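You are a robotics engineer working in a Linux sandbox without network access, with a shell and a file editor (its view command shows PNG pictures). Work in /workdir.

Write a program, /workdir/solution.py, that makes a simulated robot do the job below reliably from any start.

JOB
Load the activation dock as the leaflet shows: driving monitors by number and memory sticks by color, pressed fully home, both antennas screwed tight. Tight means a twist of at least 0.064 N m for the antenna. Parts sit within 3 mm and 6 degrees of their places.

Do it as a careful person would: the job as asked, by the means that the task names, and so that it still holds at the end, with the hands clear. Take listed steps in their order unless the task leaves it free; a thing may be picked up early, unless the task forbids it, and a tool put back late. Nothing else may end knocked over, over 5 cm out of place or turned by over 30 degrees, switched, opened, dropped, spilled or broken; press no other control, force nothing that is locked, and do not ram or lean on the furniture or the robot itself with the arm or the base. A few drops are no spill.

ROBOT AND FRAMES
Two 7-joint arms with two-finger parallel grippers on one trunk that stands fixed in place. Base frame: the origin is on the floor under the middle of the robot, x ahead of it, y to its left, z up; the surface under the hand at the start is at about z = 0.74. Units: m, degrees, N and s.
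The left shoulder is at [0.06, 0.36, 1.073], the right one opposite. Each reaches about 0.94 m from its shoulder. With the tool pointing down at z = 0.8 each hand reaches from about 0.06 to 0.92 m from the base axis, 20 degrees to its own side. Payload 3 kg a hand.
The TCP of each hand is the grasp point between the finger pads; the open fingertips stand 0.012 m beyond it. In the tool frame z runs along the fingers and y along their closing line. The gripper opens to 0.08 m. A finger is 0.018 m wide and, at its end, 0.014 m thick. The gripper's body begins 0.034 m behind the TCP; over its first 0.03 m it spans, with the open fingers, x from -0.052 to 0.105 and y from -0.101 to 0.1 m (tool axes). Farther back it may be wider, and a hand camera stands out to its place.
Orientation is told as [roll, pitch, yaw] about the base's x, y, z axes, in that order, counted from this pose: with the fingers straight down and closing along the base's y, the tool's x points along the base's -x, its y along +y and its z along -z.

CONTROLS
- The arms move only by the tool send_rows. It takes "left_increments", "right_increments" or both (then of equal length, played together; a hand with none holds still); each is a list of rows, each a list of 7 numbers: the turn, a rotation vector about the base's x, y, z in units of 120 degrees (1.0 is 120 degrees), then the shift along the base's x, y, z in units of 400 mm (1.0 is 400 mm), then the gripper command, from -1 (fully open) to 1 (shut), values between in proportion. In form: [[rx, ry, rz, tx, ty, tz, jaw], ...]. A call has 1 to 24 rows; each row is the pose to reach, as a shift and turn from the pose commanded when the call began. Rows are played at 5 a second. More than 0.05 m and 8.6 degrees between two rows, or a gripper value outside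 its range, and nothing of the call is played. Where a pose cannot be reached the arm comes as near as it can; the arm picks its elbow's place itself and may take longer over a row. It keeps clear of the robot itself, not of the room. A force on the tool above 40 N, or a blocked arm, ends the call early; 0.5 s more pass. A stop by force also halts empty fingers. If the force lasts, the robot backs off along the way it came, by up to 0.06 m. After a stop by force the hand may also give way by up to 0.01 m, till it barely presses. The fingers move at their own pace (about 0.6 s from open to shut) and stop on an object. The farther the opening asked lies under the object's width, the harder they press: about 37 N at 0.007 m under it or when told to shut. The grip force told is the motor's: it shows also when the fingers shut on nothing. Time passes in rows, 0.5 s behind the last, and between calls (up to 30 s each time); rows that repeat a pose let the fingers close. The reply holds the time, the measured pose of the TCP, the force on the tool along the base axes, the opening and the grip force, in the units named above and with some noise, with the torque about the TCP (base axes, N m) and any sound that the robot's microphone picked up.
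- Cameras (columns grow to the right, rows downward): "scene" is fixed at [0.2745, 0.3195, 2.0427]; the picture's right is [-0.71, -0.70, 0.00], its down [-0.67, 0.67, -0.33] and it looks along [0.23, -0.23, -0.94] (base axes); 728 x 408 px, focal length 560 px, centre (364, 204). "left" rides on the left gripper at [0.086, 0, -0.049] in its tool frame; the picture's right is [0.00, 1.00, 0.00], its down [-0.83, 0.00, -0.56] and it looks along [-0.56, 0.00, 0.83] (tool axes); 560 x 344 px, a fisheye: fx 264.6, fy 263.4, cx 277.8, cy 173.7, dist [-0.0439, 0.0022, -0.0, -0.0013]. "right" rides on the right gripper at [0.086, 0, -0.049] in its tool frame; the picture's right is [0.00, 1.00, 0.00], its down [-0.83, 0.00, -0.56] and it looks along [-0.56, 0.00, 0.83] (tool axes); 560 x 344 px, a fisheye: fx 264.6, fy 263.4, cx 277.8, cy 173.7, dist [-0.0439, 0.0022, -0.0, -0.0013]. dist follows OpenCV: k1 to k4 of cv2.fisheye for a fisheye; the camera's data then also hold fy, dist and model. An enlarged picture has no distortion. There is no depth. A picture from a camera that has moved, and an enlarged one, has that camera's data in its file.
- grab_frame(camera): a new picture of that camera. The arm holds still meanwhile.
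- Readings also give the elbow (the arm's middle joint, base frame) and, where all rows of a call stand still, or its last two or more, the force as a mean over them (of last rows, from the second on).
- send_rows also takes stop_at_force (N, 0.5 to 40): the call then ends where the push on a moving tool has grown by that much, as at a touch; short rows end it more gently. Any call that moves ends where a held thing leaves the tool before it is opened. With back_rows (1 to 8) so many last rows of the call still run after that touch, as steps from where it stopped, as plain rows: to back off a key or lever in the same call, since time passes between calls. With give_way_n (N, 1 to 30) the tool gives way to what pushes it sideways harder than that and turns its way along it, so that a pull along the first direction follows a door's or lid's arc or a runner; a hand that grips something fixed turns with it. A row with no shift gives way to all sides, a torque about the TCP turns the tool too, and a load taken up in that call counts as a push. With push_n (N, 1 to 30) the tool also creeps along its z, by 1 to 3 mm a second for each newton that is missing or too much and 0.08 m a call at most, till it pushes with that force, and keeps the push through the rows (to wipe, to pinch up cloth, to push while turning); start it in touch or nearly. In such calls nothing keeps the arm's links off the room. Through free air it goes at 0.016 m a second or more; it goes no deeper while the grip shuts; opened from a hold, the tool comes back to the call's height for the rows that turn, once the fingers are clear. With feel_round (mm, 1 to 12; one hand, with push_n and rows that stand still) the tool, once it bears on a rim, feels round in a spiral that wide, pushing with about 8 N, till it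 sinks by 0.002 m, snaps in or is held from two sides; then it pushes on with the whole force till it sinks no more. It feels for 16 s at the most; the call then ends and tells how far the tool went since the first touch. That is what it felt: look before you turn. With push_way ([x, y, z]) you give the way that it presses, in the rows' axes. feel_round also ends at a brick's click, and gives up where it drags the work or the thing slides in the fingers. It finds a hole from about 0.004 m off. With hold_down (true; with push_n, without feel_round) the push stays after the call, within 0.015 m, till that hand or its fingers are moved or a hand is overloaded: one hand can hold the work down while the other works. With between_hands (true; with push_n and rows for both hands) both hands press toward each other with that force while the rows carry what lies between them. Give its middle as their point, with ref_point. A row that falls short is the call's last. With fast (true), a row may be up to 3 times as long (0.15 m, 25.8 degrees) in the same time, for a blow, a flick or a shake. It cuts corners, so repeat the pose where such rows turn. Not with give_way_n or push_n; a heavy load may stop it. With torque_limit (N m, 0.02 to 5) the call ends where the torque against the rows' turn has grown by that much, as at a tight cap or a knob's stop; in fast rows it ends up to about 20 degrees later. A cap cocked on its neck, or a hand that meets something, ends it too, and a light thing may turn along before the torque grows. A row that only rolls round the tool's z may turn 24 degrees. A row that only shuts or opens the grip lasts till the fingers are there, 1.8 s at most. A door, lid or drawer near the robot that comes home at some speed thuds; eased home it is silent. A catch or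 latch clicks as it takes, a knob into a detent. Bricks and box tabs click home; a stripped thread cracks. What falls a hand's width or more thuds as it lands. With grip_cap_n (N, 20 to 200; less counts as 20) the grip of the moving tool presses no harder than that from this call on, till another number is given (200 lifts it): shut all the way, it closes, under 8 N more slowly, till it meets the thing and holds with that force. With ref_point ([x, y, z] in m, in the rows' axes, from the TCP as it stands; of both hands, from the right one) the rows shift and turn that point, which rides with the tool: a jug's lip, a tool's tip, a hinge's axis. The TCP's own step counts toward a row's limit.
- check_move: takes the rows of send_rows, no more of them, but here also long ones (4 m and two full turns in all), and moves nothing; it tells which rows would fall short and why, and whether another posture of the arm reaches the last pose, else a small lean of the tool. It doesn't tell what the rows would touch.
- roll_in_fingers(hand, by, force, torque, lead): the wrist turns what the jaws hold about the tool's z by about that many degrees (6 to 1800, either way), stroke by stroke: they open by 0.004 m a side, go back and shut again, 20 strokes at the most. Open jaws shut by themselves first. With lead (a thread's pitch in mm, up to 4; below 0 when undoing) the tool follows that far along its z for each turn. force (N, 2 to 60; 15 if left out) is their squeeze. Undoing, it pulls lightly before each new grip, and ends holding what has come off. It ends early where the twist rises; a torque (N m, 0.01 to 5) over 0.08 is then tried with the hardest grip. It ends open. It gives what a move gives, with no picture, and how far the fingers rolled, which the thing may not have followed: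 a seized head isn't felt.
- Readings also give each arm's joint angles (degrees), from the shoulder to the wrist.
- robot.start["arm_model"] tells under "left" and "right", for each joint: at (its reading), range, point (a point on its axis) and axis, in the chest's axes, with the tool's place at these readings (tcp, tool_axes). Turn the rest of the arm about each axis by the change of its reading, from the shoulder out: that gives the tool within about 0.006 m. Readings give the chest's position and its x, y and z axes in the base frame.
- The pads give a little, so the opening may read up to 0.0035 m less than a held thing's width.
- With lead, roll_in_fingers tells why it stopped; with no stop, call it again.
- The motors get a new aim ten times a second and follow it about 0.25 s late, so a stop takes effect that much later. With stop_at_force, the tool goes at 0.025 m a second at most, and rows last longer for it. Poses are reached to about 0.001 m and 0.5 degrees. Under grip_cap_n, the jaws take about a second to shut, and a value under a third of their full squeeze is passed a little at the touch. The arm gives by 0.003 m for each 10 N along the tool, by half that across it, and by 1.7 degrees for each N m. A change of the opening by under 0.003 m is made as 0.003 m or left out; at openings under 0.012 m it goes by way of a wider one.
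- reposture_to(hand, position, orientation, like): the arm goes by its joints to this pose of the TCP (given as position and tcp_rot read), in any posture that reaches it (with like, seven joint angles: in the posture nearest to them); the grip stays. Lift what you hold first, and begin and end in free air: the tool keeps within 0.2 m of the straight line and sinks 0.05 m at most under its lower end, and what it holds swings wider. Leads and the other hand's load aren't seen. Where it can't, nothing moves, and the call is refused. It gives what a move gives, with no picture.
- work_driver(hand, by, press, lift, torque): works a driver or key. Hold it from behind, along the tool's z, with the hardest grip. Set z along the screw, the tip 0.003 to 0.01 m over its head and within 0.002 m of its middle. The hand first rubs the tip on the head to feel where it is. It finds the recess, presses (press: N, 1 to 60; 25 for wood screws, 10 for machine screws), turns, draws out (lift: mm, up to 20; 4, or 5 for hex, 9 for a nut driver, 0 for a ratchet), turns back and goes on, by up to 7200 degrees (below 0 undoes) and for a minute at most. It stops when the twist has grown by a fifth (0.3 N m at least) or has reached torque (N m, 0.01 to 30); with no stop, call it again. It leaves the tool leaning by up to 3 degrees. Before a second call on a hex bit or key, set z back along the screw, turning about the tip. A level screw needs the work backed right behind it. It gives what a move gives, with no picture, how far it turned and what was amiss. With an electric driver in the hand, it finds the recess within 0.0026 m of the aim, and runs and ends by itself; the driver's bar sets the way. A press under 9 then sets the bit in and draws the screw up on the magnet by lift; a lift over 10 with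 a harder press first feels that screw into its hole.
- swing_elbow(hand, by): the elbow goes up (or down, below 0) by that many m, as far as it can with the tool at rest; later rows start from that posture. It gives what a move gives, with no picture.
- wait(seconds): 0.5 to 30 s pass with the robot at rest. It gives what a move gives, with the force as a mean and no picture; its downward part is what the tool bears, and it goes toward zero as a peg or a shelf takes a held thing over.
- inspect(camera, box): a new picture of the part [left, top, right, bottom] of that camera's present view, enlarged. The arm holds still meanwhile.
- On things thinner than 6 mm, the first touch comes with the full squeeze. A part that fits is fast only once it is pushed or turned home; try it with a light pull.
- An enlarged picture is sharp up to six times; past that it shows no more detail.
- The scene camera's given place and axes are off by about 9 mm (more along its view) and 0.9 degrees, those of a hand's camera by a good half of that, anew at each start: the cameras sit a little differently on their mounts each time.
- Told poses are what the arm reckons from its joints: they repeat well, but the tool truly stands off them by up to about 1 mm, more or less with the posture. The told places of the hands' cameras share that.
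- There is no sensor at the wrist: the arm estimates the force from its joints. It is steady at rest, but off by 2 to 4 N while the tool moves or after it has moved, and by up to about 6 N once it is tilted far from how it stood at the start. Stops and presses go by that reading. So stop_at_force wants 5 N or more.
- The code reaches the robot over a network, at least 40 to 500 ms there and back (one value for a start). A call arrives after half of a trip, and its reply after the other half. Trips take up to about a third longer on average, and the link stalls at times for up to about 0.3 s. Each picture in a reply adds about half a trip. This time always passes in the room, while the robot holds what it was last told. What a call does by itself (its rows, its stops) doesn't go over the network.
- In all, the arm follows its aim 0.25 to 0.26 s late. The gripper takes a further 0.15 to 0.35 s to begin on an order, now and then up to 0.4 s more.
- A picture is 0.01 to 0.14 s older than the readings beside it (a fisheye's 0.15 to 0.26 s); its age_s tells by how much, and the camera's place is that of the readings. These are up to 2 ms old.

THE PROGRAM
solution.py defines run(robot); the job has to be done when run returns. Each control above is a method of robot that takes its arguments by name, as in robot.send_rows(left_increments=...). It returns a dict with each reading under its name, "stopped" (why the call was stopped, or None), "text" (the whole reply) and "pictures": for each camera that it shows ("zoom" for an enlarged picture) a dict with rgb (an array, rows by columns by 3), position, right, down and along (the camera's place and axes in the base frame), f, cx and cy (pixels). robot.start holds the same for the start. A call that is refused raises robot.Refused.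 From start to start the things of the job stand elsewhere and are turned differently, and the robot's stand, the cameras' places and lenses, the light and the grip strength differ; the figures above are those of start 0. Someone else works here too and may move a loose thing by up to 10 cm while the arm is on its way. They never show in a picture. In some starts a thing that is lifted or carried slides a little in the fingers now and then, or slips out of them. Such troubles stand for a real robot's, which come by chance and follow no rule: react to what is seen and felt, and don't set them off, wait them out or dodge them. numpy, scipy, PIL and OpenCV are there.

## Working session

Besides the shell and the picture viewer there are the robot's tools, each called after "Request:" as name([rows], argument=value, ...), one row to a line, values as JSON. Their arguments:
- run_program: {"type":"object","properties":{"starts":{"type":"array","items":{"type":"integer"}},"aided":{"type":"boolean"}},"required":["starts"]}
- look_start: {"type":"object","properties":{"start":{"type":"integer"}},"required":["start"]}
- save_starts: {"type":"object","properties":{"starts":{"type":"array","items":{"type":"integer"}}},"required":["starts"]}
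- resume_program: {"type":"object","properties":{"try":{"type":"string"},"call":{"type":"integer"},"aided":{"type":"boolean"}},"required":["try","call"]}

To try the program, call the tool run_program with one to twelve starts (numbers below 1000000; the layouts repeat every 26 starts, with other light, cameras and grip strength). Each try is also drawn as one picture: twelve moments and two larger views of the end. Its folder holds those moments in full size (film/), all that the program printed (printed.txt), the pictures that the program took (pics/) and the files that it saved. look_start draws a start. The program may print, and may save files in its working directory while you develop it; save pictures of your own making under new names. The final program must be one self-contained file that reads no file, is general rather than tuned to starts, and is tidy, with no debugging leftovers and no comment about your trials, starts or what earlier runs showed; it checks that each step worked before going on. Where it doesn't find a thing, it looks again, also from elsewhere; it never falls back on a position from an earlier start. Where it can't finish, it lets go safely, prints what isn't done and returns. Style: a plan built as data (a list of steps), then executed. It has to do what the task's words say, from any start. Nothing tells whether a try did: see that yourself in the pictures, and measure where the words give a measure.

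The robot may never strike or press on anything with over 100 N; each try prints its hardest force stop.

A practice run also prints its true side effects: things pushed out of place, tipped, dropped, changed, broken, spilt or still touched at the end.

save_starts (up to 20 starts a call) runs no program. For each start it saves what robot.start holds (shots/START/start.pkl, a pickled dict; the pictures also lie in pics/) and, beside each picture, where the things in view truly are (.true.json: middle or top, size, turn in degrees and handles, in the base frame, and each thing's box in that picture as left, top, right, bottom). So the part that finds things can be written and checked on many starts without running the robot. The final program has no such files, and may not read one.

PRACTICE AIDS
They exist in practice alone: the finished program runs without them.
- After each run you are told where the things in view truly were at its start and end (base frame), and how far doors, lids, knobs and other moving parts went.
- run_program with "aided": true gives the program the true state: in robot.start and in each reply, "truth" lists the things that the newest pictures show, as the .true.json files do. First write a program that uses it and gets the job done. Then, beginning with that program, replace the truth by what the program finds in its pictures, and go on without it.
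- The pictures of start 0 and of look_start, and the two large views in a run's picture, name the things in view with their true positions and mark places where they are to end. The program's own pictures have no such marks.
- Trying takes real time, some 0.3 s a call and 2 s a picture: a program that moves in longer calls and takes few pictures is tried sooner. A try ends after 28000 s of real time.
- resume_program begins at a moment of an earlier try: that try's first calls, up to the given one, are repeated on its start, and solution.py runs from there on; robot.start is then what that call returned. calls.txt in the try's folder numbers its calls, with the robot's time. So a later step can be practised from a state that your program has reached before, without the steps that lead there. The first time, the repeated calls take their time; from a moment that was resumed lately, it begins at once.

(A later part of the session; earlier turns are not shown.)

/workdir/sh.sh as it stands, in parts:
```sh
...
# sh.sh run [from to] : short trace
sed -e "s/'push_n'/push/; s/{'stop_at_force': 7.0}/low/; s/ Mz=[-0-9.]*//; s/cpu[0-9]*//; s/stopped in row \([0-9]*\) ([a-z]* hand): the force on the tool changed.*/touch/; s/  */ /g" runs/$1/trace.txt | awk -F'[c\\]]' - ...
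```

Request:
run_program(starts=[53,54,55,58,59,61,64,65,72,73,75,77], aided=true)

```text
start 53: the program ran to its end; ended at 1896 s after 941 calls; force stops 0; side effects: none; picture: runs/024_start53/film.png
truly, at the start (base frame, m): driving monitor middle [0.622, -0.169, 0.752], turned -74.0 degrees; driving monitor middle [0.799, 0.162, 0.768], turned 88.0 degrees; driving monitor middle [0.757, -0.326, 0.752], turned 104.0 degrees; driving monitor middle [0.55, 0.073, 0.752], turned 15.0 degrees; driving monitor middle [0.734, 0.164, 0.768], turned -92.0 degrees; driving monitor middle [0.599, -0.275, 0.768], turned -98.0 degrees; memory stick middle [0.557, -0.325, 0.773], turned -98.0 degrees; memory stick middle [0.701, 0.221, 0.773], turned -92.0 degrees; antenna middle [0.626, -0.335, 0.778], turned -98.0 degrees; antenna middle [0.771, 0.218, 0.778], turned -92.0 degrees; plug-in holder middle [0.596, -0.297, 0.75], turned -98.0 degrees; display sign middle [0.61, -0.545, 0.76], turned -96.0 degrees; umbrella canopy middle [0.76, -0.53, 0.768], turned -90.0 degrees; foot ring middle [0.57, -0.685, 0.745], turned -90.0 degrees
truly, at the end (base frame, m): driving monitor middle [0.766, 0.015, 0.782], turned -90.0 degrees; driving monitor middle [0.766, -0.055, 0.782], turned -90.0 degrees; driving monitor middle [0.766, -0.125, 0.782], turned -90.0 degrees; driving monitor middle [0.7, 0.015, 0.782], turned -90.0 degrees; driving monitor middle [0.7, -0.055, 0.782], turned -90.0 degrees; driving monitor middle [0.7, -0.125, 0.782], turned -90.0 degrees; memory stick middle [0.7, 0.073, 0.788], turned 90.0 degrees; memory stick middle [0.566, -0.094, 0.749], turned -160.0 degrees; antenna middle [0.776, -0.183, 0.807], turned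 -92.0 degrees; antenna middle [0.776, 0.073, 0.807], turned -94.0 degrees; display sign middle [0.61, -0.545, 0.76], turned -96.0 degrees; foot ring middle [0.57, -0.685, 0.745], turned -90.0 degrees; plug-in holder middle [0.596, -0.297, 0.75], turned -98.0 degrees; umbrella canopy middle [0.76, -0.53, 0.768], turned -90.0 degrees
the left arm finds no way there
the monitor 3 has moved
a part slipped out of the right hand
the pink stick has slid in the fingers
there is no way to take the pink stick
there is no way to take the pink stick
there is no way to take the pink stick
there is no way to take the pink stick
there is no way to take the pink stick
there is no way to take the pink stick
there is no way to take the pink stick
there is no way to take the pink stick
Not done: pink stick

start 54: the program ran to its end; ended at 1419 s after 636 calls; force stops 0; side effects: none; picture: runs/024_start54/film.png
truly, at the start (base frame, m): driving monitor middle [0.515, -0.037, 0.752], turned 107.0 degrees; driving monitor middle [0.791, 0.261, 0.768], turned 92.0 degrees; driving monitor middle [0.788, 0.033, 0.752], turned 72.0 degrees; driving monitor middle [0.58, 0.229, 0.752], turned 24.0 degrees; driving monitor middle [0.726, 0.259, 0.768], turned -88.0 degrees; driving monitor middle [0.643, -0.216, 0.768], turned -87.0 degrees; memory stick middle [0.611, -0.273, 0.773], turned -87.0 degrees; memory stick middle [0.688, 0.312, 0.773], turned -88.0 degrees; antenna middle [0.681, -0.269, 0.778], turned -87.0 degrees; antenna middle [0.758, 0.315, 0.778], turned -88.0 degrees; plug-in holder middle [0.725, 0.281, 0.75], turned -88.0 degrees; plug-in holder middle [0.645, -0.238, 0.75], turned -87.0 degrees; display sign middle [0.56, -0.445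, 0.76], turned -96.0 degrees; umbrella canopy middle [0.71, -0.43, 0.768], turned -90.0 degrees; leaflet middle [0.94, 0.072, 0.873], turned -92.0 degrees
truly, at the end (base frame, m): driving monitor middle [0.716, 0.115, 0.782], turned -90.0 degrees; driving monitor middle [0.716, 0.045, 0.782], turned -90.0 degrees; driving monitor middle [0.716, -0.025, 0.782], turned -90.0 degrees; driving monitor middle [0.65, 0.115, 0.782], turned -90.0 degrees; driving monitor middle [0.65, 0.045, 0.782], turned -90.0 degrees; driving monitor middle [0.65, -0.025, 0.783], turned -90.0 degrees; memory stick middle [0.65, 0.173, 0.787], turned -90.0 degrees; memory stick middle [0.65, -0.083, 0.787], turned -90.0 degrees; antenna middle [0.726, -0.083, 0.807], turned -80.0 degrees; antenna middle [0.726, 0.173, 0.807], turned -89.0 degrees; display sign middle [0.56, -0.445, 0.76], turned -96.0 degrees; foot ring middle [0.52, -0.585, 0.745], turned -90.0 degrees; umbrella canopy middle [0.71, -0.43, 0.768], turned -90.0 degrees; display base middle [0.67, -0.645, 0.759], turned -90.0 degrees; plug-in holder middle [0.645, -0.239, 0.75], turned -87.0 degrees
the monitor 1 is not where it was
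The dock is loaded.

start 55: the program ran to its end; ended at 2713 s after 1315 calls; force stops 0; side effects: none; picture: runs/024_start55/film.png
truly, at the start (base frame, m): driving monitor middle [0.649, -0.072, 0.752], turned -158.0 degrees; driving monitor middle [0.841, 0.273, 0.768], turned 86.0 degrees; driving monitor middle [0.88, -0.127, 0.752], turned -166.0 degrees; driving monitor middle [0.591, 0.263, 0.752], turned -43.0 degrees; driving monitor middle [0.776, 0.278, 0.768], turned -94.0 degrees; driving monitor middle [0.702, -0.187, 0.768], turned -119.0 degrees; memory stick middle [0.644, -0.218, 0.773], turned -119.0 degrees; memory stick middle [0.745, 0.335, 0.773], turned -94.0 degrees; antenna middle [0.705, -0.252, 0.778], turned -119.0 degrees; antenna middle [0.815, 0.33, 0.778], turned -94.0 degrees; plug-in holder middle [0.691, -0.206, 0.75], turned -119.0 degrees; display sign middle [0.66, -0.445, 0.76], turned -96.0 degrees; umbrella canopy middle [0.81, -0.43, 0.768], turned -90.0 degrees; foot ring middle [0.62, -0.585, 0.745], turned -90.0 degrees
truly, at the end (base frame, m): driving monitor middle [0.816, 0.115, 0.782], turned -90.0 degrees; driving monitor middle [0.816, 0.045, 0.782], turned -90.0 degrees; driving monitor middle [0.816, -0.025, 0.782], turned -90.0 degrees; driving monitor middle [0.75, 0.115, 0.782], turned -90.0 degrees; driving monitor middle [0.75, 0.045, 0.782], turned -90.0 degrees; driving monitor middle [0.75, -0.025, 0.782], turned -90.0 degrees; memory stick middle [0.751, 0.173, 0.787], turned -91.0 degrees; memory stick middle [0.75, -0.083, 0.787], turned 90.0 degrees; antenna middle [0.826, -0.083, 0.807], turned -63.0 degrees; antenna middle [0.826, 0.173, 0.807], turned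 -101.0 degrees; foot ring middle [0.62, -0.585, 0.745], turned -90.0 degrees; display sign middle [0.66, -0.445, 0.76], turned -96.0 degrees
the monitor 1 is not where it was
a part slipped out of the left hand
a part slipped out of the right hand
the pink stick has slid in the fingers
there is no way to take the pink stick
there is no way to take the pink stick
there is no way to take the pink stick
there is no way to take the pink stick
The dock is loaded.

start 58: the program ran to its end; ended at 1677 s after 735 calls; force stops 0; side effects: none; picture: runs/024_start58/film.png
truly, at the start (base frame, m): driving monitor middle [0.471, -0.105, 0.752], turned -76.0 degrees; driving monitor middle [0.797, 0.201, 0.752], turned -143.0 degrees; driving monitor middle [0.677, -0.126, 0.76], turned 0.0 degrees; driving monitor middle [0.501, 0.097, 0.752], turned 164.0 degrees; driving monitor middle [0.606, 0.275, 0.768], turned -96.0 degrees; driving monitor middle [0.607, -0.213, 0.768], turned -95.0 degrees; memory stick middle [0.567, -0.265, 0.773], turned -95.0 degrees; memory stick middle [0.577, 0.334, 0.773], turned -96.0 degrees; antenna middle [0.637, -0.27, 0.778], turned -95.0 degrees; antenna middle [0.647, 0.326, 0.778], turned -96.0 degrees; plug-in holder middle [0.609, 0.297, 0.75], turned -96.0 degrees; plug-in holder middle [0.605, -0.235, 0.75], turned -95.0 degrees; display sign middle [0.51, -0.445, 0.76], turned -96.0 degrees; umbrella canopy middle [0.66, -0.43, 0.768], turned -90.0 degrees
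truly, at the end (base frame, m): driving monitor middle [0.666, 0.115, 0.782], turned -90.0 degrees; driving monitor middle [0.666, 0.045, 0.782], turned -90.0 degrees; driving monitor middle [0.666, -0.025, 0.782], turned -90.0 degrees; driving monitor middle [0.6, 0.115, 0.782], turned -90.0 degrees; driving monitor middle [0.6, 0.045, 0.782], turned -90.0 degrees; driving monitor middle [0.6, -0.025, 0.782], turned -90.0 degrees; memory stick middle [0.6, 0.173, 0.787], turned -90.0 degrees; memory stick middle [0.599, -0.082, 0.788], turned -90.0 degrees; antenna middle [0.676, -0.083, 0.807], turned -70.0 degrees; antenna middle [0.676, 0.173, 0.807], turned -110.0 degrees; display sign middle [0.51, -0.445, 0.76], turned -96.0 degrees; foot ring middle [0.47, -0.585, 0.745], turned -90.0 degrees; umbrella canopy middle [0.66, -0.43, 0.768], turned -90.0 degrees; display base middle [0.62, -0.645, 0.759], turned -90.0 degrees; plug-in holder middle [0.608, 0.297, 0.75], turned -96.0 degrees; plug-in holder middle [0.605, -0.234, 0.75], turned -95.0 degrees
a part slipped out of the left hand
a part slipped out of the left hand
a part slipped out of the left hand
The dock is loaded.

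start 59: the program ran to its end; ended at 1672 s after 806 calls; force stops 0; side effects: none; picture: runs/024_start59/film.png
truly, at the start (base frame, m): driving monitor middle [0.619, 0.007, 0.752], turned 45.0 degrees; driving monitor middle [0.899, 0.272, 0.752], turned 172.0 degrees; driving monitor middle [0.861, -0.113, 0.752], turned 14.0 degrees; driving monitor middle [0.554, 0.137, 0.752], turned -5.0 degrees; driving monitor middle [0.691, 0.27, 0.768], turned -94.0 degrees; driving monitor middle [0.693, -0.201, 0.768], turned -106.0 degrees; memory stick middle [0.644, -0.244, 0.773], turned -106.0 degrees; memory stick middle [0.66, 0.327, 0.773], turned -94.0 degrees; antenna middle [0.712, -0.263, 0.778], turned -106.0 degrees; antenna middle [0.73, 0.323, 0.778], turned -94.0 degrees; plug-in holder middle [0.687, -0.222, 0.75], turned -106.0 degrees; plug-in holder middle [0.693, 0.292, 0.75], turned -94.0 degrees; display sign middle [0.61, -0.445, 0.76], turned -96.0 degrees; umbrella canopy middle [0.76, -0.43, 0.768], turned -90.0 degrees
truly, at the end (base frame, m): driving monitor middle [0.766, 0.115, 0.782], turned -90.0 degrees; driving monitor middle [0.766, 0.045, 0.782], turned -90.0 degrees; driving monitor middle [0.766, -0.025, 0.782], turned -90.0 degrees; driving monitor middle [0.7, 0.115, 0.782], turned -90.0 degrees; driving monitor middle [0.7, 0.045, 0.782], turned -90.0 degrees; driving monitor middle [0.7, -0.025, 0.782], turned -90.0 degrees; memory stick middle [0.547, 0.145, 0.749], turned 0.0 degrees; memory stick middle [0.7, -0.083, 0.787], turned -90.0 degrees; antenna middle [0.776, -0.083, 0.807], turned -52.0 degrees; antenna middle [0.776, 0.173, 0.807], turned -102.0 degrees; foot ring middle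 [0.57, -0.585, 0.745], turned -90.0 degrees; display sign middle [0.61, -0.445, 0.76], turned -96.0 degrees; display base middle [0.72, -0.645, 0.759], turned -90.0 degrees; umbrella canopy middle [0.76, -0.43, 0.768], turned -90.0 degrees; plug-in holder middle [0.693, 0.292, 0.75], turned -94.0 degrees
the purple stick has slid in the fingers
there is no way to take the purple stick
there is no way to take the purple stick
there is no way to take the purple stick
there is no way to take the purple stick
there is no way to take the purple stick
there is no way to take the purple stick
there is no way to take the purple stick
there is no way to take the purple stick
Not done: purple stick

start 61: the program ran to its end; ended at 1590 s after 784 calls; force stops 0; side effects: none; picture: runs/024_start61/film.png
truly, at the start (base frame, m): driving monitor middle [0.549, 0.048, 0.752], turned -33.0 degrees; driving monitor middle [0.839, 0.299, 0.768], turned 82.0 degrees; driving monitor middle [0.724, -0.134, 0.768], turned -90.0 degrees; driving monitor middle [0.538, 0.152, 0.752], turned 22.0 degrees; driving monitor middle [0.774, 0.309, 0.768], turned -98.0 degrees; driving monitor middle [0.659, -0.133, 0.768], turned -91.0 degrees; memory stick middle [0.624, -0.188, 0.773], turned -91.0 degrees; memory stick middle [0.748, 0.368, 0.773], turned -98.0 degrees; antenna middle [0.694, -0.189, 0.778], turned -91.0 degrees; antenna middle [0.817, 0.358, 0.778], turned -98.0 degrees; plug-in holder middle [0.778, 0.331, 0.75], turned -98.0 degrees; plug-in holder middle [0.659, -0.155, 0.75], turned -91.0 degrees; display sign middle [0.61, -0.395, 0.76], turned -96.0 degrees; umbrella canopy middle [0.76, -0.38, 0.768], turned -90.0 degrees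; foot ring middle [0.57, -0.535, 0.745], turned -90.0 degrees
truly, at the end (base frame, m): driving monitor middle [0.766, 0.165, 0.782], turned -90.0 degrees; driving monitor middle [0.766, 0.095, 0.782], turned -90.0 degrees; driving monitor middle [0.766, 0.025, 0.782], turned -90.0 degrees; driving monitor middle [0.7, 0.165, 0.782], turned -90.0 degrees; driving monitor middle [0.7, 0.095, 0.782], turned -90.0 degrees; driving monitor middle [0.7, 0.025, 0.782], turned -90.0 degrees; memory stick middle [0.7, 0.223, 0.787], turned -90.0 degrees; memory stick middle [0.7, -0.033, 0.787], turned -90.0 degrees; antenna middle [0.776, -0.033, 0.807], turned -61.0 degrees; antenna middle [0.776, 0.223, 0.807], turned -101.0 degrees; foot ring middle [0.57, -0.535, 0.745], turned -90.0 degrees; display sign middle [0.61, -0.395, 0.76], turned -96.0 degrees; display base middle [0.72, -0.595, 0.759], turned -90.0 degrees; display car middle [0.59, -0.805, 0.755], turned -82.0 degrees; umbrella canopy middle [0.76, -0.38, 0.768], turned -90.0 degrees
a part slipped out of the left hand
The dock is loaded.

start 64: the program ran to its end; ended at 1685 s after 964 calls; force stops 0; side effects: none; picture: runs/024_start64/film.png
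truly, at the start (base frame, m): driving monitor middle [0.606, 0.046, 0.752], turned -21.0 degrees; driving monitor middle [0.897, 0.367, 0.752], turned 154.0 degrees; driving monitor middle [0.821, -0.055, 0.768], turned -98.0 degrees; driving monitor middle [0.613, 0.251, 0.752], turned 46.0 degrees; driving monitor middle [0.697, 0.372, 0.768], turned -83.0 degrees; driving monitor middle [0.757, -0.046, 0.768], turned -98.0 degrees; memory stick middle [0.714, -0.095, 0.773], turned -98.0 degrees; memory stick middle [0.656, 0.422, 0.773], turned -83.0 degrees; antenna middle [0.784, -0.105, 0.778], turned -98.0 degrees; antenna middle [0.725, 0.431, 0.778], turned -83.0 degrees; display sign middle [0.66, -0.345, 0.76], turned -96.0 degrees; plug-in holder middle [0.754, -0.068, 0.75], turned -98.0 degrees; umbrella canopy middle [0.81, -0.33, 0.768], turned -90.0 degrees; plug-in holder middle [0.694, 0.394, 0.75], turned -83.0 degrees; foot ring middle [0.62, -0.485, 0.745], turned -90.0 degrees
truly, at the end (base frame, m): driving monitor middle [0.816, 0.215, 0.782], turned -90.0 degrees; driving monitor middle [0.816, 0.145, 0.782], turned -90.0 degrees; driving monitor middle [0.816, 0.075, 0.782], turned -90.0 degrees; driving monitor middle [0.75, 0.215, 0.782], turned -90.0 degrees; driving monitor middle [0.75, 0.145, 0.782], turned -90.0 degrees; driving monitor middle [0.75, 0.075, 0.782], turned -90.0 degrees; memory stick middle [0.75, 0.273, 0.787], turned -89.0 degrees; memory stick middle [0.75, 0.017, 0.787], turned -90.0 degrees; antenna middle [0.826, 0.017, 0.807], turned -54.0 degrees; antenna middle [0.826, 0.273, 0.807], turned -131.0 degrees; foot ring middle [0.62, -0.485, 0.745], turned -90.0 degrees; display sign middle [0.66,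 -0.345, 0.76], turned -96.0 degrees; plug-in holder middle [0.694, 0.394, 0.75], turned -83.0 degrees; display car middle [0.64, -0.755, 0.755], turned -82.0 degrees; display base middle [0.77, -0.545, 0.759], turned -90.0 degrees
The dock is loaded.

start 65: the program ran to its end; ended at 1198 s after 516 calls; force stops 0; side effects: none; picture: runs/024_start65/film.png
truly, at the start (base frame, m): driving monitor middle [0.491, -0.202, 0.752], turned -15.0 degrees; driving monitor middle [0.812, 0.23, 0.752], turned -44.0 degrees; driving monitor middle [0.749, -0.285, 0.768], turned -109.0 degrees; driving monitor middle [0.477, 0.102, 0.76], turned -8.0 degrees; driving monitor middle [0.6, 0.232, 0.768], turned -93.0 degrees; driving monitor middle [0.688, -0.264, 0.768], turned -109.0 degrees; memory stick middle [0.636, -0.304, 0.773], turned -109.0 degrees; memory stick middle [0.568, 0.289, 0.773], turned -93.0 degrees; antenna middle [0.702, -0.327, 0.778], turned -109.0 degrees; antenna middle [0.638, 0.285, 0.778], turned -93.0 degrees; display sign middle [0.51, -0.495, 0.76], turned -96.0 degrees; umbrella canopy middle [0.66, -0.48, 0.768], turned -90.0 degrees; plug-in holder middle [0.602, 0.254, 0.75], turned -93.0 degrees; plug-in holder middle [0.68, -0.284, 0.75], turned -109.0 degrees; foot ring middle [0.47, -0.635, 0.745], turned -90.0 degrees
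truly, at the end (base frame, m): driving monitor middle [0.666, 0.065, 0.782], turned -90.0 degrees; driving monitor middle [0.666, -0.005, 0.782], turned -90.0 degrees; driving monitor middle [0.666, -0.075, 0.782], turned -90.0 degrees; driving monitor middle [0.6, 0.065, 0.782], turned -90.0 degrees; driving monitor middle [0.6, -0.005, 0.782], turned -90.0 degrees; driving monitor middle [0.6, -0.075, 0.782], turned -90.0 degrees; memory stick middle [0.6, 0.123, 0.787], turned -90.0 degrees; memory stick middle [0.6, -0.133, 0.787], turned -90.0 degrees; antenna middle [0.676, -0.133, 0.807], turned -87.0 degrees; antenna middle [0.676, 0.123, 0.807], turned -100.0 degrees; display sign middle [0.51, -0.495, 0.76], turned -96.0 degrees; foot ring middle [0.47, -0.635, 0.745], turned -90.0 degrees; umbrella canopy middle [0.66, -0.48, 0.768], turned -90.0 degrees; display base middle [0.62, -0.695, 0.759], turned -90.0 degrees; plug-in holder middle [0.602, 0.254, 0.75], turned -93.0 degrees; plug-in holder middle [0.68, -0.284, 0.75], turned -110.0 degrees
The dock is loaded.

start 72: the program ran to its end; ended at 1398 s after 676 calls; force stops 0; side effects: none; picture: runs/024_start72/film.png
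truly, at the start (base frame, m): driving monitor middle [0.552, -0.018, 0.752], turned 58.0 degrees; driving monitor middle [0.842, 0.207, 0.752], turned 121.0 degrees; driving monitor middle [0.832, -0.237, 0.752], turned -136.0 degrees; driving monitor middle [0.576, 0.117, 0.752], turned -167.0 degrees; driving monitor middle [0.79, 0.194, 0.752], turned 72.0 degrees; driving monitor middle [0.64, -0.238, 0.768], turned -106.0 degrees; memory stick middle [0.591, -0.281, 0.773], turned -106.0 degrees; memory stick middle [0.64, 0.274, 0.773], turned -92.0 degrees; antenna middle [0.658, -0.301, 0.778], turned -106.0 degrees; antenna middle [0.71, 0.272, 0.778], turned -92.0 degrees; plug-in holder middle [0.634, -0.259, 0.75], turned -106.0 degrees; display sign middle [0.61, -0.495, 0.76], turned -96.0 degrees; umbrella canopy middle [0.76, -0.48, 0.768], turned -90.0 degrees; plug-in holder middle [0.674, 0.24, 0.75], turned -92.0 degrees; foot ring middle [0.57, -0.635, 0.745], turned -90.0 degrees
truly, at the end (base frame, m): driving monitor middle [0.766, 0.065, 0.782], turned -90.0 degrees; driving monitor middle [0.766, -0.005, 0.782], turned -90.0 degrees; driving monitor middle [0.766, -0.075, 0.782], turned -90.0 degrees; driving monitor middle [0.7, 0.065, 0.782], turned -90.0 degrees; driving monitor middle [0.7, -0.005, 0.782], turned -90.0 degrees; driving monitor middle [0.7, -0.075, 0.782], turned -90.0 degrees; memory stick middle [0.7, 0.123, 0.787], turned -90.0 degrees; memory stick middle [0.7, -0.133, 0.787], turned -90.0 degrees; antenna middle [0.776, -0.133, 0.807], turned -95.0 degrees; antenna middle [0.776, 0.123, 0.807], turned -95.0 degrees; display sign middle [0.61, -0.495, 0.76], turned -96.0 degrees; foot ring middle [0.57,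 -0.635, 0.745], turned -90.0 degrees; plug-in holder middle [0.634, -0.258, 0.75], turned -107.0 degrees; umbrella canopy middle [0.76, -0.48, 0.768], turned -90.0 degrees; display base middle [0.72, -0.695, 0.759], turned -90.0 degrees
the monitor 2 has moved
the monitor 2 is not where it was
the purple stick has moved
The dock is loaded.

start 73: the program ran to its end; ended at 1640 s after 670 calls; force stops 0; side effects: none; picture: runs/024_start73/film.png
truly, at the start (base frame, m): driving monitor middle [0.514, -0.111, 0.752], turned -2.0 degrees; driving monitor middle [0.773, 0.128, 0.755], turned -89.0 degrees; driving monitor middle [0.745, -0.245, 0.768], turned -95.0 degrees; driving monitor middle [0.518, 0.112, 0.752], turned 34.0 degrees; driving monitor middle [0.664, 0.207, 0.768], turned -93.0 degrees; driving monitor middle [0.681, -0.239, 0.768], turned -95.0 degrees; memory stick middle [0.641, -0.291, 0.773], turned -95.0 degrees; memory stick middle [0.632, 0.264, 0.773], turned -93.0 degrees; antenna middle [0.711, -0.297, 0.778], turned -95.0 degrees; antenna middle [0.702, 0.26, 0.778], turned -93.0 degrees; plug-in holder middle [0.665, 0.229, 0.75], turned -93.0 degrees; plug-in holder middle [0.679, -0.261, 0.75], turned -95.0 degrees; display sign middle [0.56, -0.495, 0.76], turned -96.0 degrees; umbrella canopy middle [0.71, -0.48, 0.768], turned -90.0 degrees
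truly, at the end (base frame, m): driving monitor middle [0.716, 0.065, 0.782], turned -90.0 degrees; driving monitor middle [0.716, -0.005, 0.782], turned -90.0 degrees; driving monitor middle [0.716, -0.075, 0.782], turned -90.0 degrees; driving monitor middle [0.65, 0.065, 0.782], turned -90.0 degrees; driving monitor middle [0.65, -0.005, 0.782], turned -90.0 degrees; driving monitor middle [0.65, -0.075, 0.782], turned -90.0 degrees; memory stick middle [0.65, 0.123, 0.787], turned -90.0 degrees; memory stick middle [0.65, -0.133, 0.787], turned -90.0 degrees; antenna middle [0.726, -0.133, 0.807], turned 147.0 degrees; antenna middle [0.726, 0.123, 0.807], turned -107.0 degrees; display sign middle [0.56, -0.495, 0.76], turned -96.0 degrees; foot ring middle [0.52, -0.635, 0.745], turned -90.0 degrees; umbrella canopy middle [0.71, -0.48, 0.768], turned -90.0 degrees; display base middle [0.67, -0.695, 0.759], turned -90.0 degrees; plug-in holder middle [0.678, -0.261, 0.75], turned -95.0 degrees
a part slipped out of the right hand
the right antenna has slid in the fingers
the right antenna has moved
the right antenna is not where it was
The dock is loaded.

start 75: the program ran to its end; ended at 2363 s after 1187 calls; force stops 0; side effects: none; picture: runs/024_start75/film.png
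truly, at the start (base frame, m): driving monitor middle [0.549, -0.098, 0.752], turned -80.0 degrees; driving monitor middle [0.779, 0.283, 0.752], turned 123.0 degrees; driving monitor middle [0.836, -0.191, 0.768], turned -95.0 degrees; driving monitor middle [0.57, 0.109, 0.76], turned -177.0 degrees; driving monitor middle [0.663, 0.284, 0.768], turned -90.0 degrees; driving monitor middle [0.628, -0.013, 0.76], turned 17.0 degrees; memory stick middle [0.731, -0.237, 0.773], turned -95.0 degrees; memory stick middle [0.628, 0.339, 0.773], turned -90.0 degrees; antenna middle [0.801, -0.243, 0.778], turned -95.0 degrees; antenna middle [0.698, 0.339, 0.778], turned -90.0 degrees; plug-in holder middle [0.663, 0.306, 0.75], turned -90.0 degrees; display sign middle [0.61, -0.445, 0.76], turned -96.0 degrees; plug-in holder middle [0.769, -0.207, 0.75], turned -95.0 degrees; umbrella canopy middle [0.76, -0.43, 0.768], turned -90.0 degrees; leaflet middle [0.998, 0.148, 0.873], turned -91.0 degrees
truly, at the end (base frame, m): driving monitor middle [0.766, 0.115, 0.782], turned -90.0 degrees; driving monitor middle [0.766, 0.045, 0.782], turned -90.0 degrees; driving monitor middle [0.766, -0.025, 0.782], turned -90.0 degrees; driving monitor middle [0.7, 0.115, 0.782], turned -90.0 degrees; driving monitor middle [0.7, 0.045, 0.782], turned -90.0 degrees; driving monitor middle [0.7, -0.025, 0.782], turned -90.0 degrees; memory stick middle [0.549, 0.125, 0.749], turned 0.0 degrees; memory stick middle [0.7, -0.083, 0.787], turned -90.0 degrees; antenna middle [0.785, -0.347, 0.747], turned -98.0 degrees; antenna middle [0.776, 0.173, 0.807], turned -101.0 degrees; foot ring middle [0.57, -0.585, 0.745], turned -90.0 degrees; display sign middle [0.61, -0.445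, 0.76], turned -96.0 degrees; plug-in holder middle [0.662, 0.306, 0.75], turned -90.0 degrees; display base middle [0.72, -0.645, 0.759], turned -90.0 degrees; umbrella canopy middle [0.76, -0.43, 0.768], turned -90.0 degrees
the monitor 2 has moved
the monitor 2 is not where it was
a part slipped out of the left hand
there is no way to take the monitor 2
there is no way to take the monitor 2
there is no way to take the monitor 2
a part slipped out of the left hand
the purple stick has slid in the fingers
there is no way to take the purple stick
there is no way to take the purple stick
there is no way to take the purple stick
there is no way to take the purple stick
a part slipped out of the right hand
the right antenna is not where it was
the right antenna is not where it was
there is no way to take the right antenna
a part slipped out of the right hand
there is no way to take the purple stick
there is no way to take the purple stick
there is no way to take the purple stick
there is no way to take the purple stick
the right antenna is not where it was
the right antenna is not where it was
the right antenna is not where it was
the right antenna is not where it was
Not done: purple stick, right antenna

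start 77: the program ran to its end; ended at 1609 s after 635 calls; force stops 0; side effects: none; picture: runs/024_start77/film.png
truly, at the start (base frame, m): driving monitor middle [0.529, -0.045, 0.753], turned 71.0 degrees; driving monitor middle [0.614, 0.21, 0.76], turned 175.0 degrees; driving monitor middle [0.749, -0.17, 0.752], turned 126.0 degrees; driving monitor middle [0.461, 0.178, 0.752], turned 69.0 degrees; driving monitor middle [0.637, 0.284, 0.768], turned -93.0 degrees; driving monitor middle [0.605, -0.147, 0.768], turned -88.0 degrees; memory stick middle [0.572, -0.204, 0.773], turned -88.0 degrees; memory stick middle [0.605, 0.341, 0.773], turned -93.0 degrees; antenna middle [0.641, -0.201, 0.778], turned -88.0 degrees; antenna middle [0.674, 0.338, 0.778], turned -93.0 degrees; display sign middle [0.51, -0.445, 0.76], turned -96.0 degrees; umbrella canopy middle [0.66, -0.43, 0.768], turned -90.0 degrees; plug-in holder middle [0.605, -0.169, 0.75], turned -88.0 degrees; plug-in holder middle [0.638, 0.306, 0.75], turned -93.0 degrees; foot ring middle [0.47, -0.585, 0.745], turned -90.0 degrees; display base middle [0.62, -0.645, 0.759], turned -90.0 degrees
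truly, at the end (base frame, m): driving monitor middle [0.666, 0.115, 0.782], turned -90.0 degrees; driving monitor middle [0.666, 0.045, 0.782], turned -90.0 degrees; driving monitor middle [0.666, -0.025, 0.782], turned -90.0 degrees; driving monitor middle [0.6, 0.115, 0.782], turned -90.0 degrees; driving monitor middle [0.6, 0.045, 0.782], turned -90.0 degrees; driving monitor middle [0.6, -0.025, 0.782], turned -90.0 degrees; memory stick middle [0.6, 0.173, 0.787], turned -90.0 degrees; memory stick middle [0.6, -0.083, 0.787], turned -91.0 degrees; antenna middle [0.676, -0.083, 0.807], turned -81.0 degrees; antenna middle [0.676, 0.173, 0.807], turned 110.0 degrees; display sign middle [0.51, -0.445, 0.76], turned -96.0 degrees; foot ring middle [0.47, -0.585, 0.745], turned -90.0 degrees; umbrella canopy middle [0.66, -0.43, 0.768], turned -90.0 degrees; display base middle [0.62, -0.645, 0.759], turned -90.0 degrees; plug-in holder middle [0.637, 0.306, 0.75], turned -92.0 degrees; display house middle [0.58, -0.82, 0.763], turned -75.0 degrees
the left antenna has slid in the fingers
there is no way to take the left antenna
The dock is loaded.
```

```bash
cd /workdir; cat /tmp/fa.txt /tmp/fb.txt | cut -c1-220; grep -n "purple\|no way\|slid" runs/024_start59/trace.txt | cut -c1-230 | head -30
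```

```text
0 t888 low102 hop10 pick16 slip1 hopL2  
1 t1661 low121 hop36 pick20 hopref7 hopL2 slip4 ['pink stick'] {'there is no way to take the pink stick': 7}
2 t1367 low107 hop24 pick22 slip5 hopref12 hopL2  
3 t1810 low81 hop28 pick24 hopL2 slip7  
4 t2291 low106 pick23 hopL3 hop39 slip7 hopref3 ['purple stick', 'antenna'] {'there is no way to take the purple stick': 7, 'there is no way to take the antenna': 7}
5 t1644 low130 pick19 hop38 hopL4 slip4 hopref1 ['purple stick'] {'there is no way to take the purple stick': 7}
6 t1702 low96 pick28 hopL4 hop35 slip7  
7 t1770 low45 hop43 pick21 slip5 hopL1 ['purple stick'] {'there is no way to take the purple stick': 7}
8 t2578 low114 pick20 hopL3 hop40 hopref1 slip6 ['monitor 4', 'purple stick', 'pink stick'] {'there is no way to take the monitor 4': 7, 'there is no way to take the purple stick': 7, 'there is no way to take the pink st
9 t2542 low106 hop43 pick18 slip7 hopL3 ['pink stick', 'antenna', 'antenna'] {'there is no way to take the pink stick': 7, 'there is no way to take the antenna': 14}
10 t1277 low86 pick19 hop32 hopref8 hopL4 slip4  
11 t1745 low107 pick15 hopL3 hop26 slip3 ['antenna', 'antenna'] {'there is no way to take the antenna': 14}
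12 t2087 low109 hop49 pick17 slip6 hopL2 ['purple stick', 'antenna'] {'there is no way to take the purple stick': 7, 'there is no way to take the antenna': 7}
13 t1853 low77 pick19 hop35 slip8 hopL2 ['antenna'] {'there is no way to take the antenna': 7}
14 t2494 low106 pick31 slip12 hopref7 hop43 hopL3 ['antenna'] {'there is no way to take the antenna': 7}
15 t1724 low110 pick19 hopL3 hop35 slip6 ['purple stick'] {'there is no way to take the purple stick': 7}
16 t1207 low95 hop27 pick20 hopL3 hopref7 slip3  
17 t2321 low113 hop41 pick29 slip11 hopL1 ['purple stick'] {'there is no way to take the purple stick': 7}
18 t1052 low99 pick18 hopL4 hop18 slip2  
19 t1566 low100 pick20 hop28 hopL3 slip3 ['antenna'] {'there is no way to take the antenna': 7}
20 t2447 low101 pick33 hop41 hopref1 hopL5 slip10 ['antenna'] {'there is no way to take the antenna': 7}
21 t1562 low118 hop24 pick18 slip4 hopref7 hopL2 ['pink stick'] {'there is no way to take the pink stick': 7}
22 t1640 low128 hop23 pick18 slip5 hopL1 ['antenna'] {'there is no way to take the antenna': 7}
23 t2454 low76 hop41 pick26 hopref1 hopL5 slip9 ['antenna'] {'there is no way to take the antenna': 7}
24 t2226 low114 hop40 pick27 hopref18 hopL3 slip6 ['purple stick'] {'there is no way to take the purple stick': 7}
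25 t1104 low115 pick18 hop26 slip3 hopL1  
0 t1953 low100 pick18 hop33 slip5 hopL3 hopref7 ['antenna', 'antenna'] {'there is no way to take the antenna': 14}
1 t1863 low130 pick17 hop33 hopref1 hopL3 slip3 ['antenna', 'antenna'] {'there is no way to take the antenna': 14}
2 t1351 low94 pick15 hopL2 hop21 slip2 ['purple stick'] {'there is no way to take the purple stick': 7}
3 t2451 low81 pick36 hop44 hopL9 slip12  
4 t983 low102 pick16 hop18 hopL3 slip2  
5 t1691 low106 pick21 hop38 hopL4 slip4 hopref3 ['pink stick'] {'there is no way to take the pink stick': 7}
6 t1387 low112 pick15 hopL2 hop19 hopref1 slip3 ['purple stick'] {'there is no way to take the purple stick': 7}
7 t2175 low67 pick20 hop37 slip6 hopL2 hopref1 ['monitor 3', 'antenna'] {'there is no way to take the monitor 3': 7, 'there is no way to take the antenna': 7}
8 t2479 low109 pick32 hop43 hopL7 slip9 hopref1 ['pink stick'] {'there is no way to take the monitor 2': 3, 'there is no way to take the pink stick': 7}
9 t1097 low109 pick17 slip3 hop22 hopL1  
10 t1021 low92 pick17 hop22 hopref7 hopL2 slip1  
11 t1170 low91 pick18 hop32 slip4 hopL3  
12 t1828 low99 pick24 hop32 slip6 hopref6 hopL3  
13 t1055 low113 pick16 hop22 slip3  
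14 t2796 low110 pick31 hop52 slip12 hopL5 hopref8 ['antenna', 'antenna'] {'there is no way to take the antenna': 14}
15 t1048 low117 pick16 hop22 slip3 hopL1  
16 t1920 low91 pick24 hop28 hopref8 slip6 hopL2 ['pink stick'] {'there is no way to take the pink stick': 7}
17 t1767 low127 pick16 hop24 hopL3 slip3 ['pink stick', 'antenna'] {'there is no way to take the pink stick': 7, 'there is no way to take the antenna': 7}
18 t1982 low103 pick21 hopL4 hop36 slip4 hopref8 ['pink stick', 'antenna'] {'there is no way to take the pink stick': 7, 'there is no way to take the antenna': 7}
19 t2710 low97 pick27 hop44 slip10 hopref13 hopL1 ['purple stick', 'pink stick'] {'there is no way to take the purple stick': 7, 'there is no way to take the pink stick': 7}
20 t2027 low90 pick19 hop24 hopL2 slip5 ['purple stick', 'pink stick'] {'there is no way to take the purple stick': 7, 'there is no way to take the pink stick': 7}
21 t991 low114 hop19 pick16 hopL3 slip2  
22 t2332 low112 pick14 hop36 hopL1 slip5 ['purple stick', 'pink stick', 'antenna'] {'there is no way to take the purple stick': 7, 'there is no way to take the pink stick': 7, 'there is no way to take the antenna': 7}
23 t2190 low68 hop28 pick20 hopref6 slip6 hopL2 ['purple stick', 'antenna'] {'there is no way to take the purple stick': 7, 'there is no way to take the antenna': 7}
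24 t1322 low113 pick18 hop21 slip3 hopL2  
25 t1312 low97 pick15 hop24 slip2 hopL2 ['antenna'] {'there is no way to take the antenna': 7}
104:[696 c391] examine purple stick r a=0.98 [ 644.9 -243.5  773.5] err=[0.9 0.5 0.5] tilt=0.0/0 misfit=[420.4 -13.5  16.2] cpu0
107:[716 c403] PRINT the purple stick has slid in the fingers
109:[736 c412] examine purple stick r a=0.94 [548.  145.4 749.9] err=[1.  0.4 0.9] tilt=90.0/90 misfit=[155.  -37.1 119.9] cpu1
110:[736 c412] PRINT there is no way to take the purple stick
113:[800 c447] examine purple stick l a=0.99 [547.5 145.8 749.8] err=[0.5 0.8 0.8] tilt=90.0/90 misfit=[155.3 -37.2 119.9] cpu0
114:[800 c447] PRINT there is no way to take the purple stick
117:[867 c482] examine purple stick r a=0.99 [547.9 145.5 749.9] err=[0.9 0.5 0.9] tilt=90.0/90 misfit=[155.  -37.1 119.9] cpu0
118:[867 c482] PRINT there is no way to take the purple stick
121:[932 c518] examine purple stick l a=1.00 [547.8 146.  750. ] err=[0.8 1.  1. ] tilt=90.0/90 misfit=[155.  -37.  119.9] cpu0
122:[932 c518] PRINT there is no way to take the purple stick
174:[1434 c683] examine purple stick l a=1.00 [548.  145.9 749.9] err=[1.  0.9 0.9] tilt=90.0/90 misfit=[154.9 -37.1 119.8] cpu0
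175:[1434 c683] PRINT there is no way to take the purple stick
178:[1497 c718] examine purple stick r a=0.97 [548.  146.  749.7] err=[1.  1.  0.7] tilt=90.0/90 misfit=[154.9 -37.3 120. ] cpu0
179:[1497 c718] PRINT there is no way to take the purple stick
182:[1562 c753] examine purple stick l a=0.99 [548.  146.1 750.3] err=[1.  1.1 1.3] tilt=90.0/90 misfit=[154.8 -36.7 119.9] cpu0
183:[1562 c753] PRINT there is no way to take the purple stick
186:[1626 c787] examine purple stick r a=1.00 [547.9 145.7 749.8] err=[0.9 0.7 0.8] tilt=90.0/90 misfit=[155.  -37.2 119.9] cpu0
187:[1626 c787] PRINT there is no way to take the purple stick
191:[1672 c805] PRINT Not done: purple stick
```

```bash
cd /workdir; for s in 53 55 59 73 75 77; do echo == $s; grep -B4 -A4 "has slid" runs/024_start$s/trace.txt | grep -v "^--" | sed -e "s/'push_n'/push/; s/{'stop_at_force': 7.0}/low/; s/ Mz=[-0-9.]*//; s/cpu[0-9]*//; s/stopped in row \([0-9]*\) ([a-z]* hand): the force on the tool changed.*/touch/; s/  */ /g" | cut -c1-170; done; grep -h "grip a" runs/024*/trace.txt | awk '{split($4,a,"="); if (a[2]<0.75) print}' | sed 's/  */ /g' | cut -c1-200
```

```text
== 53
[948 c533] hop l p=[703.3 222.3 899.8] ang=[-140.2 -11.9 -0.1] F=[ 0.3 1.7 -1.2] w=80.1 dq [ 1. 0. -1. -0. 1. 0. -1.]
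[950 c535] examine pink stick l a=1.00 [700. 220.6 772.9] err=[-1. -0.4 -0.1] tilt=0.0/0 misfit=[403.8 -14.1 2.9] 
[950 c535] choose l c=4.0 w=9/23 pick=[87.2 32. ] place=[90.1 32. ] goal=[ 699.1 -183.2 787. ] at=[ 3. -0. 18.] 
[964 c541] l low p=[699.1 223.4 791. ] ang=[86.9 32.1 -0.4] F=[-0.7 1.1 -0.3] w=23.4 
[970 c545] PRINT the pink stick has slid in the fingers
[977 c547] l low p=[562.3 -95.1 776.5] ang=[ 20. -12.2 0. ] F=[ 2. 2.6 -1.2] w=9.1 touch
[990 c554] examine pink stick l a=0.99 [565. -93.9 749.3] err=[-1. 0.1 0.3] tilt=90.0/90 misfit=[161.1 -37.7 109. ] 
[990 c554] PRINT there is no way to take the pink stick
[996 c558] hop l p=[ 631.6 165.2 1014.3] ang=[-15.1 15. 0. ] F=[1.7 0. 0.6] w=79.8 dq [ 0. -0. -0. -0. -0. -0. -0.]
== 55
[1162 c583] examine purple stick l a=1.00 [750.6 171.7 787.1] err=[-0.4 -1.3 0.1] tilt=0.0/1 misfit=[1.3 0.1 1. ] 
[1172 c587] examine pink stick l a=0.79 [745. 334.3 772.8] err=[ 0. -0.7 -0.2] tilt=0.0/0 misfit=[419. -14.2 4.4] 
[1172 c587] choose l c=3.3 w=9/23 pick=[85.4 24. ] place=[89.9 24. ] goal=[748.6 -84.6 787. ] at=[-0. 0. 15.] 
[1183 c592] l low p=[744.7 334.7 788. ] ang=[85.2 24.1 -0.1] F=[ 1.6 -0.3 1.2] w=23.2 
[1191 c596] PRINT the pink stick has slid in the fingers
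[1198 c598] l low p=[611.7 3.9 774.3] ang=[ 20.1 -16. -0.2] F=[0.9 1. 4. ] w=9.0 
[1214 c606] examine pink stick l a=0.99 [609.1 3. 749.7] err=[-0.9 -1. 0.7] tilt=90.0/90 misfit=[164.7 -37.3 108.8] 
[1214 c606] PRINT there is no way to take the pink stick
[1252 c623] hop r p=[ 662.4 -196.1 973.7] ang=[ 0.2 15.1 0.1] F=[-2. -2.1 1.9] w=80.0 dq [-0. 0. 0. -0. -0. 0. 0.]
== 59
[688 c387] examine monitor 6 r a=0.71 [700.5 -24.4 782.3] err=[0.5 0.6 0.3] tilt=0.0/0 misfit=[0.5 0.3 0.1] 
[696 c391] examine purple stick r a=0.98 [ 644.9 -243.5 773.5] err=[0.9 0.5 0.5] tilt=0.0/0 misfit=[420.4 -13.5 16.2] 
[696 c391] choose r c=3.8 w=9/23 pick=[-106.2 32. ] place=[-90. 32.] goal=[700.4 173.2 787. ] at=[-3. -0. 18.] 
[709 c399] r low p=[ 643.9 -246.6 791.7] ang=[-106. 32. 0.] F=[1.6 0.8 0.9] w=23.1 
[716 c403] PRINT the purple stick has slid in the fingers
[722 c405] r low p=[543.3 145. 773.2] ang=[ 0. -20. 0.2] F=[ 0.1 -1.7 1.2] w=9.0 
[736 c412] examine purple stick r a=0.94 [548. 145.4 749.9] err=[1. 0.4 0.9] tilt=90.0/90 misfit=[155. -37.1 119.9] 
[736 c412] PRINT there is no way to take the purple stick
[790 c441] survey fix4 ple stick:[548, 145, 750]l90 ink stick:[661, 329, 771]l2 t antenna:[731, 323, 776]l0 t antenna:[712, -264, 770]l0 
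== 73
[1162 c506] hop r p=[ 712.2 -298.8 899.6] ang=[140.1 -12.1 0. ] F=[-1.6 0.6 -0.3] w=79.9 dq [-2. -0. 2. 0. -1. -0. 1.]
[1164 c508] examine right antenna r a=0.83 [ 710.6 -295.8 778.2] err=[0.6 1.2 0.2] tilt=0.0/0 misfit=[163.9 -28.8 0. ] 
[1164 c508] choose r c=0.0 w=13/27 pick=[64.9 0. ] place=[69.9 -0. ] goal=[ 725.5 -132.5 807. ] at=[-0. 0. 2.] 
[1178 c515] r low p=[ 710.3 -295.7 780.1] ang=[65.1 0.1 -0.3] F=[-0.9 0.2 0.5] w=27.4 
[1185 c519] PRINT the right antenna has slid in the fingers
[1193 c521] r low p=[512.8 -44.1 765.4] ang=[140. 48.2 0.1] F=[ 2.9 -1.4 1.9] w=12.1 
[1207 c528] examine right antenna r a=0.80 [526.5 -50.8 746.8] err=[ 0.5 0.2 -0.2] tilt=90.0/90 misfit=[215.2 -60.2 90. ] 
[1207 c528] choose r c=3.3 w=13/27 pick=[140.4 44. ] place=[ 89.9 -46. ] goal=[ 725.5 -132.5 807. ] at=[12. 0. 2.] 
[1214 c530] hop r p=[524.6 -49.5 900.2] ang=[140.6 44.1 0.3] F=[ 1.6 -1.4 0.4] w=79.7 dq [-1. -0. 1. 0. -0. 1. 0.]
== 75
[844 c468] examine monitor 6 r a=0.74 [700.9 -23.3 782.4] err=[0.9 1.7 0.4] tilt=0.0/0 misfit=[0.5 0.4 0.5] 
[852 c472] examine purple stick r a=0.92 [ 732.3 -235. 773.2] err=[1.3 2. 0.2] tilt=0.0/0 misfit=[410.4 -13.8 6.1] 
[852 c472] choose r c=3.8 w=9/23 pick=[-96.1 32. ] place=[-90. 32.] goal=[700.8 174.2 787. ] at=[-3. 0. 18.] 
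[864 c479] r low p=[ 732.1 -238.4 790.7] ang=[-96. 31.8 -0.5] F=[0.6 0.7 2.4] w=22.8 
[870 c483] PRINT the purple stick has slid in the fingers
[877 c485] r low p=[544. 126.3 773.2] ang=[ -0.1 -20. 0. ] F=[0.7 1.2 4.4] w=8.9 
[892 c493] examine purple stick r a=0.97 [549.9 126.3 749.8] err=[0.9 1.3 0.8] tilt=90.0/90 misfit=[158.4 -37.2 119.8] 
[892 c493] PRINT there is no way to take the purple stick
[945 c522] survey fix4 monitor 2:[636, 29, 766]l64 ple stick:[550, 126, 750]l90 ink stick:[629, 342, 771]l1 t antenna:[699, 341, 773]l1 t antenna:[802, -243, 776]l1 
== 77
[914 c419] examine pink stick l a=1.00 [600.3 -83.1 787.2] err=[ 0.3 -0.1 0.2] tilt=0.0/0 misfit=[0.7 0.2 0.4] 
[924 c423] examine left antenna l a=0.87 [675.1 338.2 778.1] err=[1.1 0.2 0.1] tilt=0.0/0 misfit=[164.8 -28.9 0. ] 
[924 c423] choose l c=0.0 w=13/27 pick=[-116.6 0. ] place=[-130.1 0. ] goal=[676.2 173.4 807. ] at=[ 0. -0. 2.] 
[940 c430] l low p=[674.3 338.3 780. ] ang=[-116.7 -0.1 -0.2] F=[-0.6 -0.4 0.8] w=26.6 
[946 c434] PRINT the left antenna has slid in the fingers
[953 c436] l low p=[462.7 85.7 785.6] ang=[-99.7 -36. -0.3] F=[ 1. -0.5 -2.3] w=11.8 touch
[967 c443] examine left antenna l a=0.66 [460.6 83.9 744.2] err=[ 0.6 -1.1 -2.8] tilt=90.0/90 misfit=[233.4 -62.8 90. ] 
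[967 c443] PRINT there is no way to take the left antenna
[1018 c465] hop r p=[543.1 -14.2 983.8] ang=[75.3 5. 0. ] F=[ 0.4 -1.9 -0.2] w=79.9 dq [-1. 0. 1. -0. -0. -0. -0.]
[189 c101] grip a=0.66 d=[-0.1 0.2 0.2] [-0. -0. 0.] w=46.0 err=[-1.6 -0.8 -1.4] tilt=0.5/1 nominal err=[-1.5 -0.6 -1.2] tilt=0.5/1
[865 c483] grip a=0.71 d=[-0.2 -0.2 -0.1] [-0. -0. -0.] w=23.9 err=[-0.8 0. 1. ] tilt=0.2/0 nominal err=[-1.1 -0.2 0.9] tilt=0.2/0
[331 c163] grip a=0.60 d=[-0.1 0.1 0.2] [-0. -0. 0.] w=45.6 err=[ 0.2 0. -0.1] tilt=0.4/0 nominal err=[0.3 0.1 0.1] tilt=0.4/0
[635 c326] grip a=0.71 d=[ 0.1 -0.1 0. ] [-0. -0. 0.] w=24.0 err=[-0.1 0.2 -0.1] tilt=0.3/0 nominal err=[-0. 0.1 -0. ] tilt=0.3/0
[482 c232] grip a=0.64 d=[-0.3 0.1 -0.2] [-0. -0. 0.] w=45.5 err=[-0.4 -1.4 0.5] tilt=0.6/1 nominal err=[-0.1 -1.3 0.4] tilt=0.6/1
[936 c456] grip a=0.74 d=[-0.2 -0. 0.3] [0. 0. 0.] w=24.0 err=[ 0.8 -0.9 0.9] tilt=0.1/0 nominal err=[ 0.8 -1.1 1.2] tilt=0.1/0
[991 c489] grip a=0.53 d=[-0. 0.1 -0. ] [-0. -0. 0.] w=9.0 err=[ 0.7 -1.1 -1.2] tilt=0.2/1 nominal err=[ 0.8 -1.1 -1.3] tilt=0.2/1
[1060 c526] grip a=0.56 d=[0. 0.1 0. ] [-0. 0. 0.] w=8.4 err=[ 1.5 -1.6 19.9] tilt=0.2/1 nominal err=[ 1.4 -1.6 19.9] tilt=0.2/1
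[562 c306] grip a=0.69 d=[-0.1 0. -0. ] [ 0. -0. -0.] w=24.0 err=[0.1 0.3 0.5] tilt=0.2/0 nominal err=[0.1 0.4 0.5] tilt=0.2/0
[1199 c616] grip a=0.71 d=[ 0.2 -0.1 0.3] [-0. 0. -0.] w=12.9 err=[-0.1 1.2 -0.8] tilt=0.1/0 nominal err=[-0.4 1.1 -0.5] tilt=0.1/0
[316 c160] grip a=0.71 d=[-0.5 0.1 -0.3] [-0. -0. 0.] w=46.1 err=[-1.2 -0.6 -0.1] tilt=0.3/1 nominal err=[-0.7 -0.5 -0.4] tilt=0.3/1
[429 c226] grip a=0.71 d=[ 0.3 -0. -0.7] [ 0. -0. -0.] w=23.9 err=[-0.5 0.4 0.9] tilt=0.0/0 nominal err=[-0.6 0.7 0.2] tilt=0.0/0
[518 c277] grip a=0.66 d=[-0.1 -0. 0.1] [-0. -0. -0.] w=23.9 err=[-0.8 -0.1 0.5] tilt=0.2/1 nominal err=[-0.8 -0. 0.6] tilt=0.2/1
[668 c369] grip a=0.67 d=[ 0.3 -0. 0.3] [ 0. -0. -0.] w=9.0 err=[-0.2 -1. 0.2] tilt=0.2/0 nominal err=[-0.2 -1.1 0.6] tilt=0.2/0
[141 c73] grip a=0.69 d=[-0.7 0.4 -0.7] [-0. -0. 0.] w=46.1 err=[-1.5 -0.1 -0.6] tilt=0.0/1 nominal err=[-0.8 0.4 -1.2] tilt=0.0/1
[264 c150] grip a=0.70 d=[0.2 0.1 0.6] [ 0. -0. 0.] w=24.0 err=[-0.9 -0.4 0.4] tilt=0.2/0 nominal err=[-0.8 -0.1 1. ] tilt=0.2/0
[362 c206] grip a=0.51 d=[0. 0.1 0.2] [-0. -0. 0.] w=45.9 err=[-0.8 -0.5 -0.6] tilt=0.3/1 nominal err=[-0.9 -0.4 -0.4] tilt=0.3/1
[484 c277] grip a=0.69 d=[0.4 0.1 0.2] [ 0. -0. 0.] w=24.0 err=[-0.4 -0.7 0.2] tilt=0.2/0 nominal err=[-0.5 -1.1 0.4] tilt=0.2/0
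[582 c338] grip a=0.69 d=[ 0.3 -0.1 0.2] [ 0. -0. -0.] w=24.0 err=[-0.9 -0. -0.1] tilt=0.1/0 nominal err=[-1. 0.2 0.2] tilt=0.1/0
[644 c376] grip a=0.56 d=[ 0.4 -0. 0.5] [ 0. 0. -0.] w=19.0 err=[-0.2 -0.4 0. ] tilt=0.3/1 nominal err=[ 0.1 -0.3 0.7] tilt=0.3/1
[955 c495] grip a=0.55 d=[-0.3 -0. -0.2] [ 0. -0. 0.] w=12.4 err=[-1.1 -0.1 0.6] tilt=0.3/1 nominal err=[-0.7 -0.1 0.6] tilt=0.3/1
[293 c138] grip a=0.71 d=[-0.2 0. 0.4] [ 0. -0. 0.] w=24.0 err=[0.2 0.5 1.5] tilt=0.2/1 nominal err=[0.2 0.3 2. ] tilt=0.2/1
[590 c304] grip a=0.69 d=[0.1 0.1 0.1] [-0. -0. 0.] w=9.1 err=[ 0.5 2.4 -1. ] tilt=0.2/0 nominal err=[ 0.6 2.4 -0.9] tilt=0.2/0
[460 c201] grip a=0.68 d=[-0.4 -0. 0.2] [0. 0. 0.] w=24.1 err=[ 0.1 -0.2 0.9] tilt=0.1/0 nominal err=[ 0.1 -0.5 1.1] tilt=0.1/0
[620 c272] grip a=0.62 d=[-0.4 -0. -0.1] [0. 0. 0.] w=24.1 err=[ 0.5 -0.2 1.2] tilt=0.3/0 nominal err=[ 0.4 -0.6 1.1] tilt=0.3/0
[1080 c492] grip a=0.41 d=[0.1 0.2 0.2] [ 0. -0. 0.] w=11.5 err=[0.4 1.2 1.2] tilt=0.2/0 nominal err=[0.6 1.5 1.1] tilt=0.2/0
```

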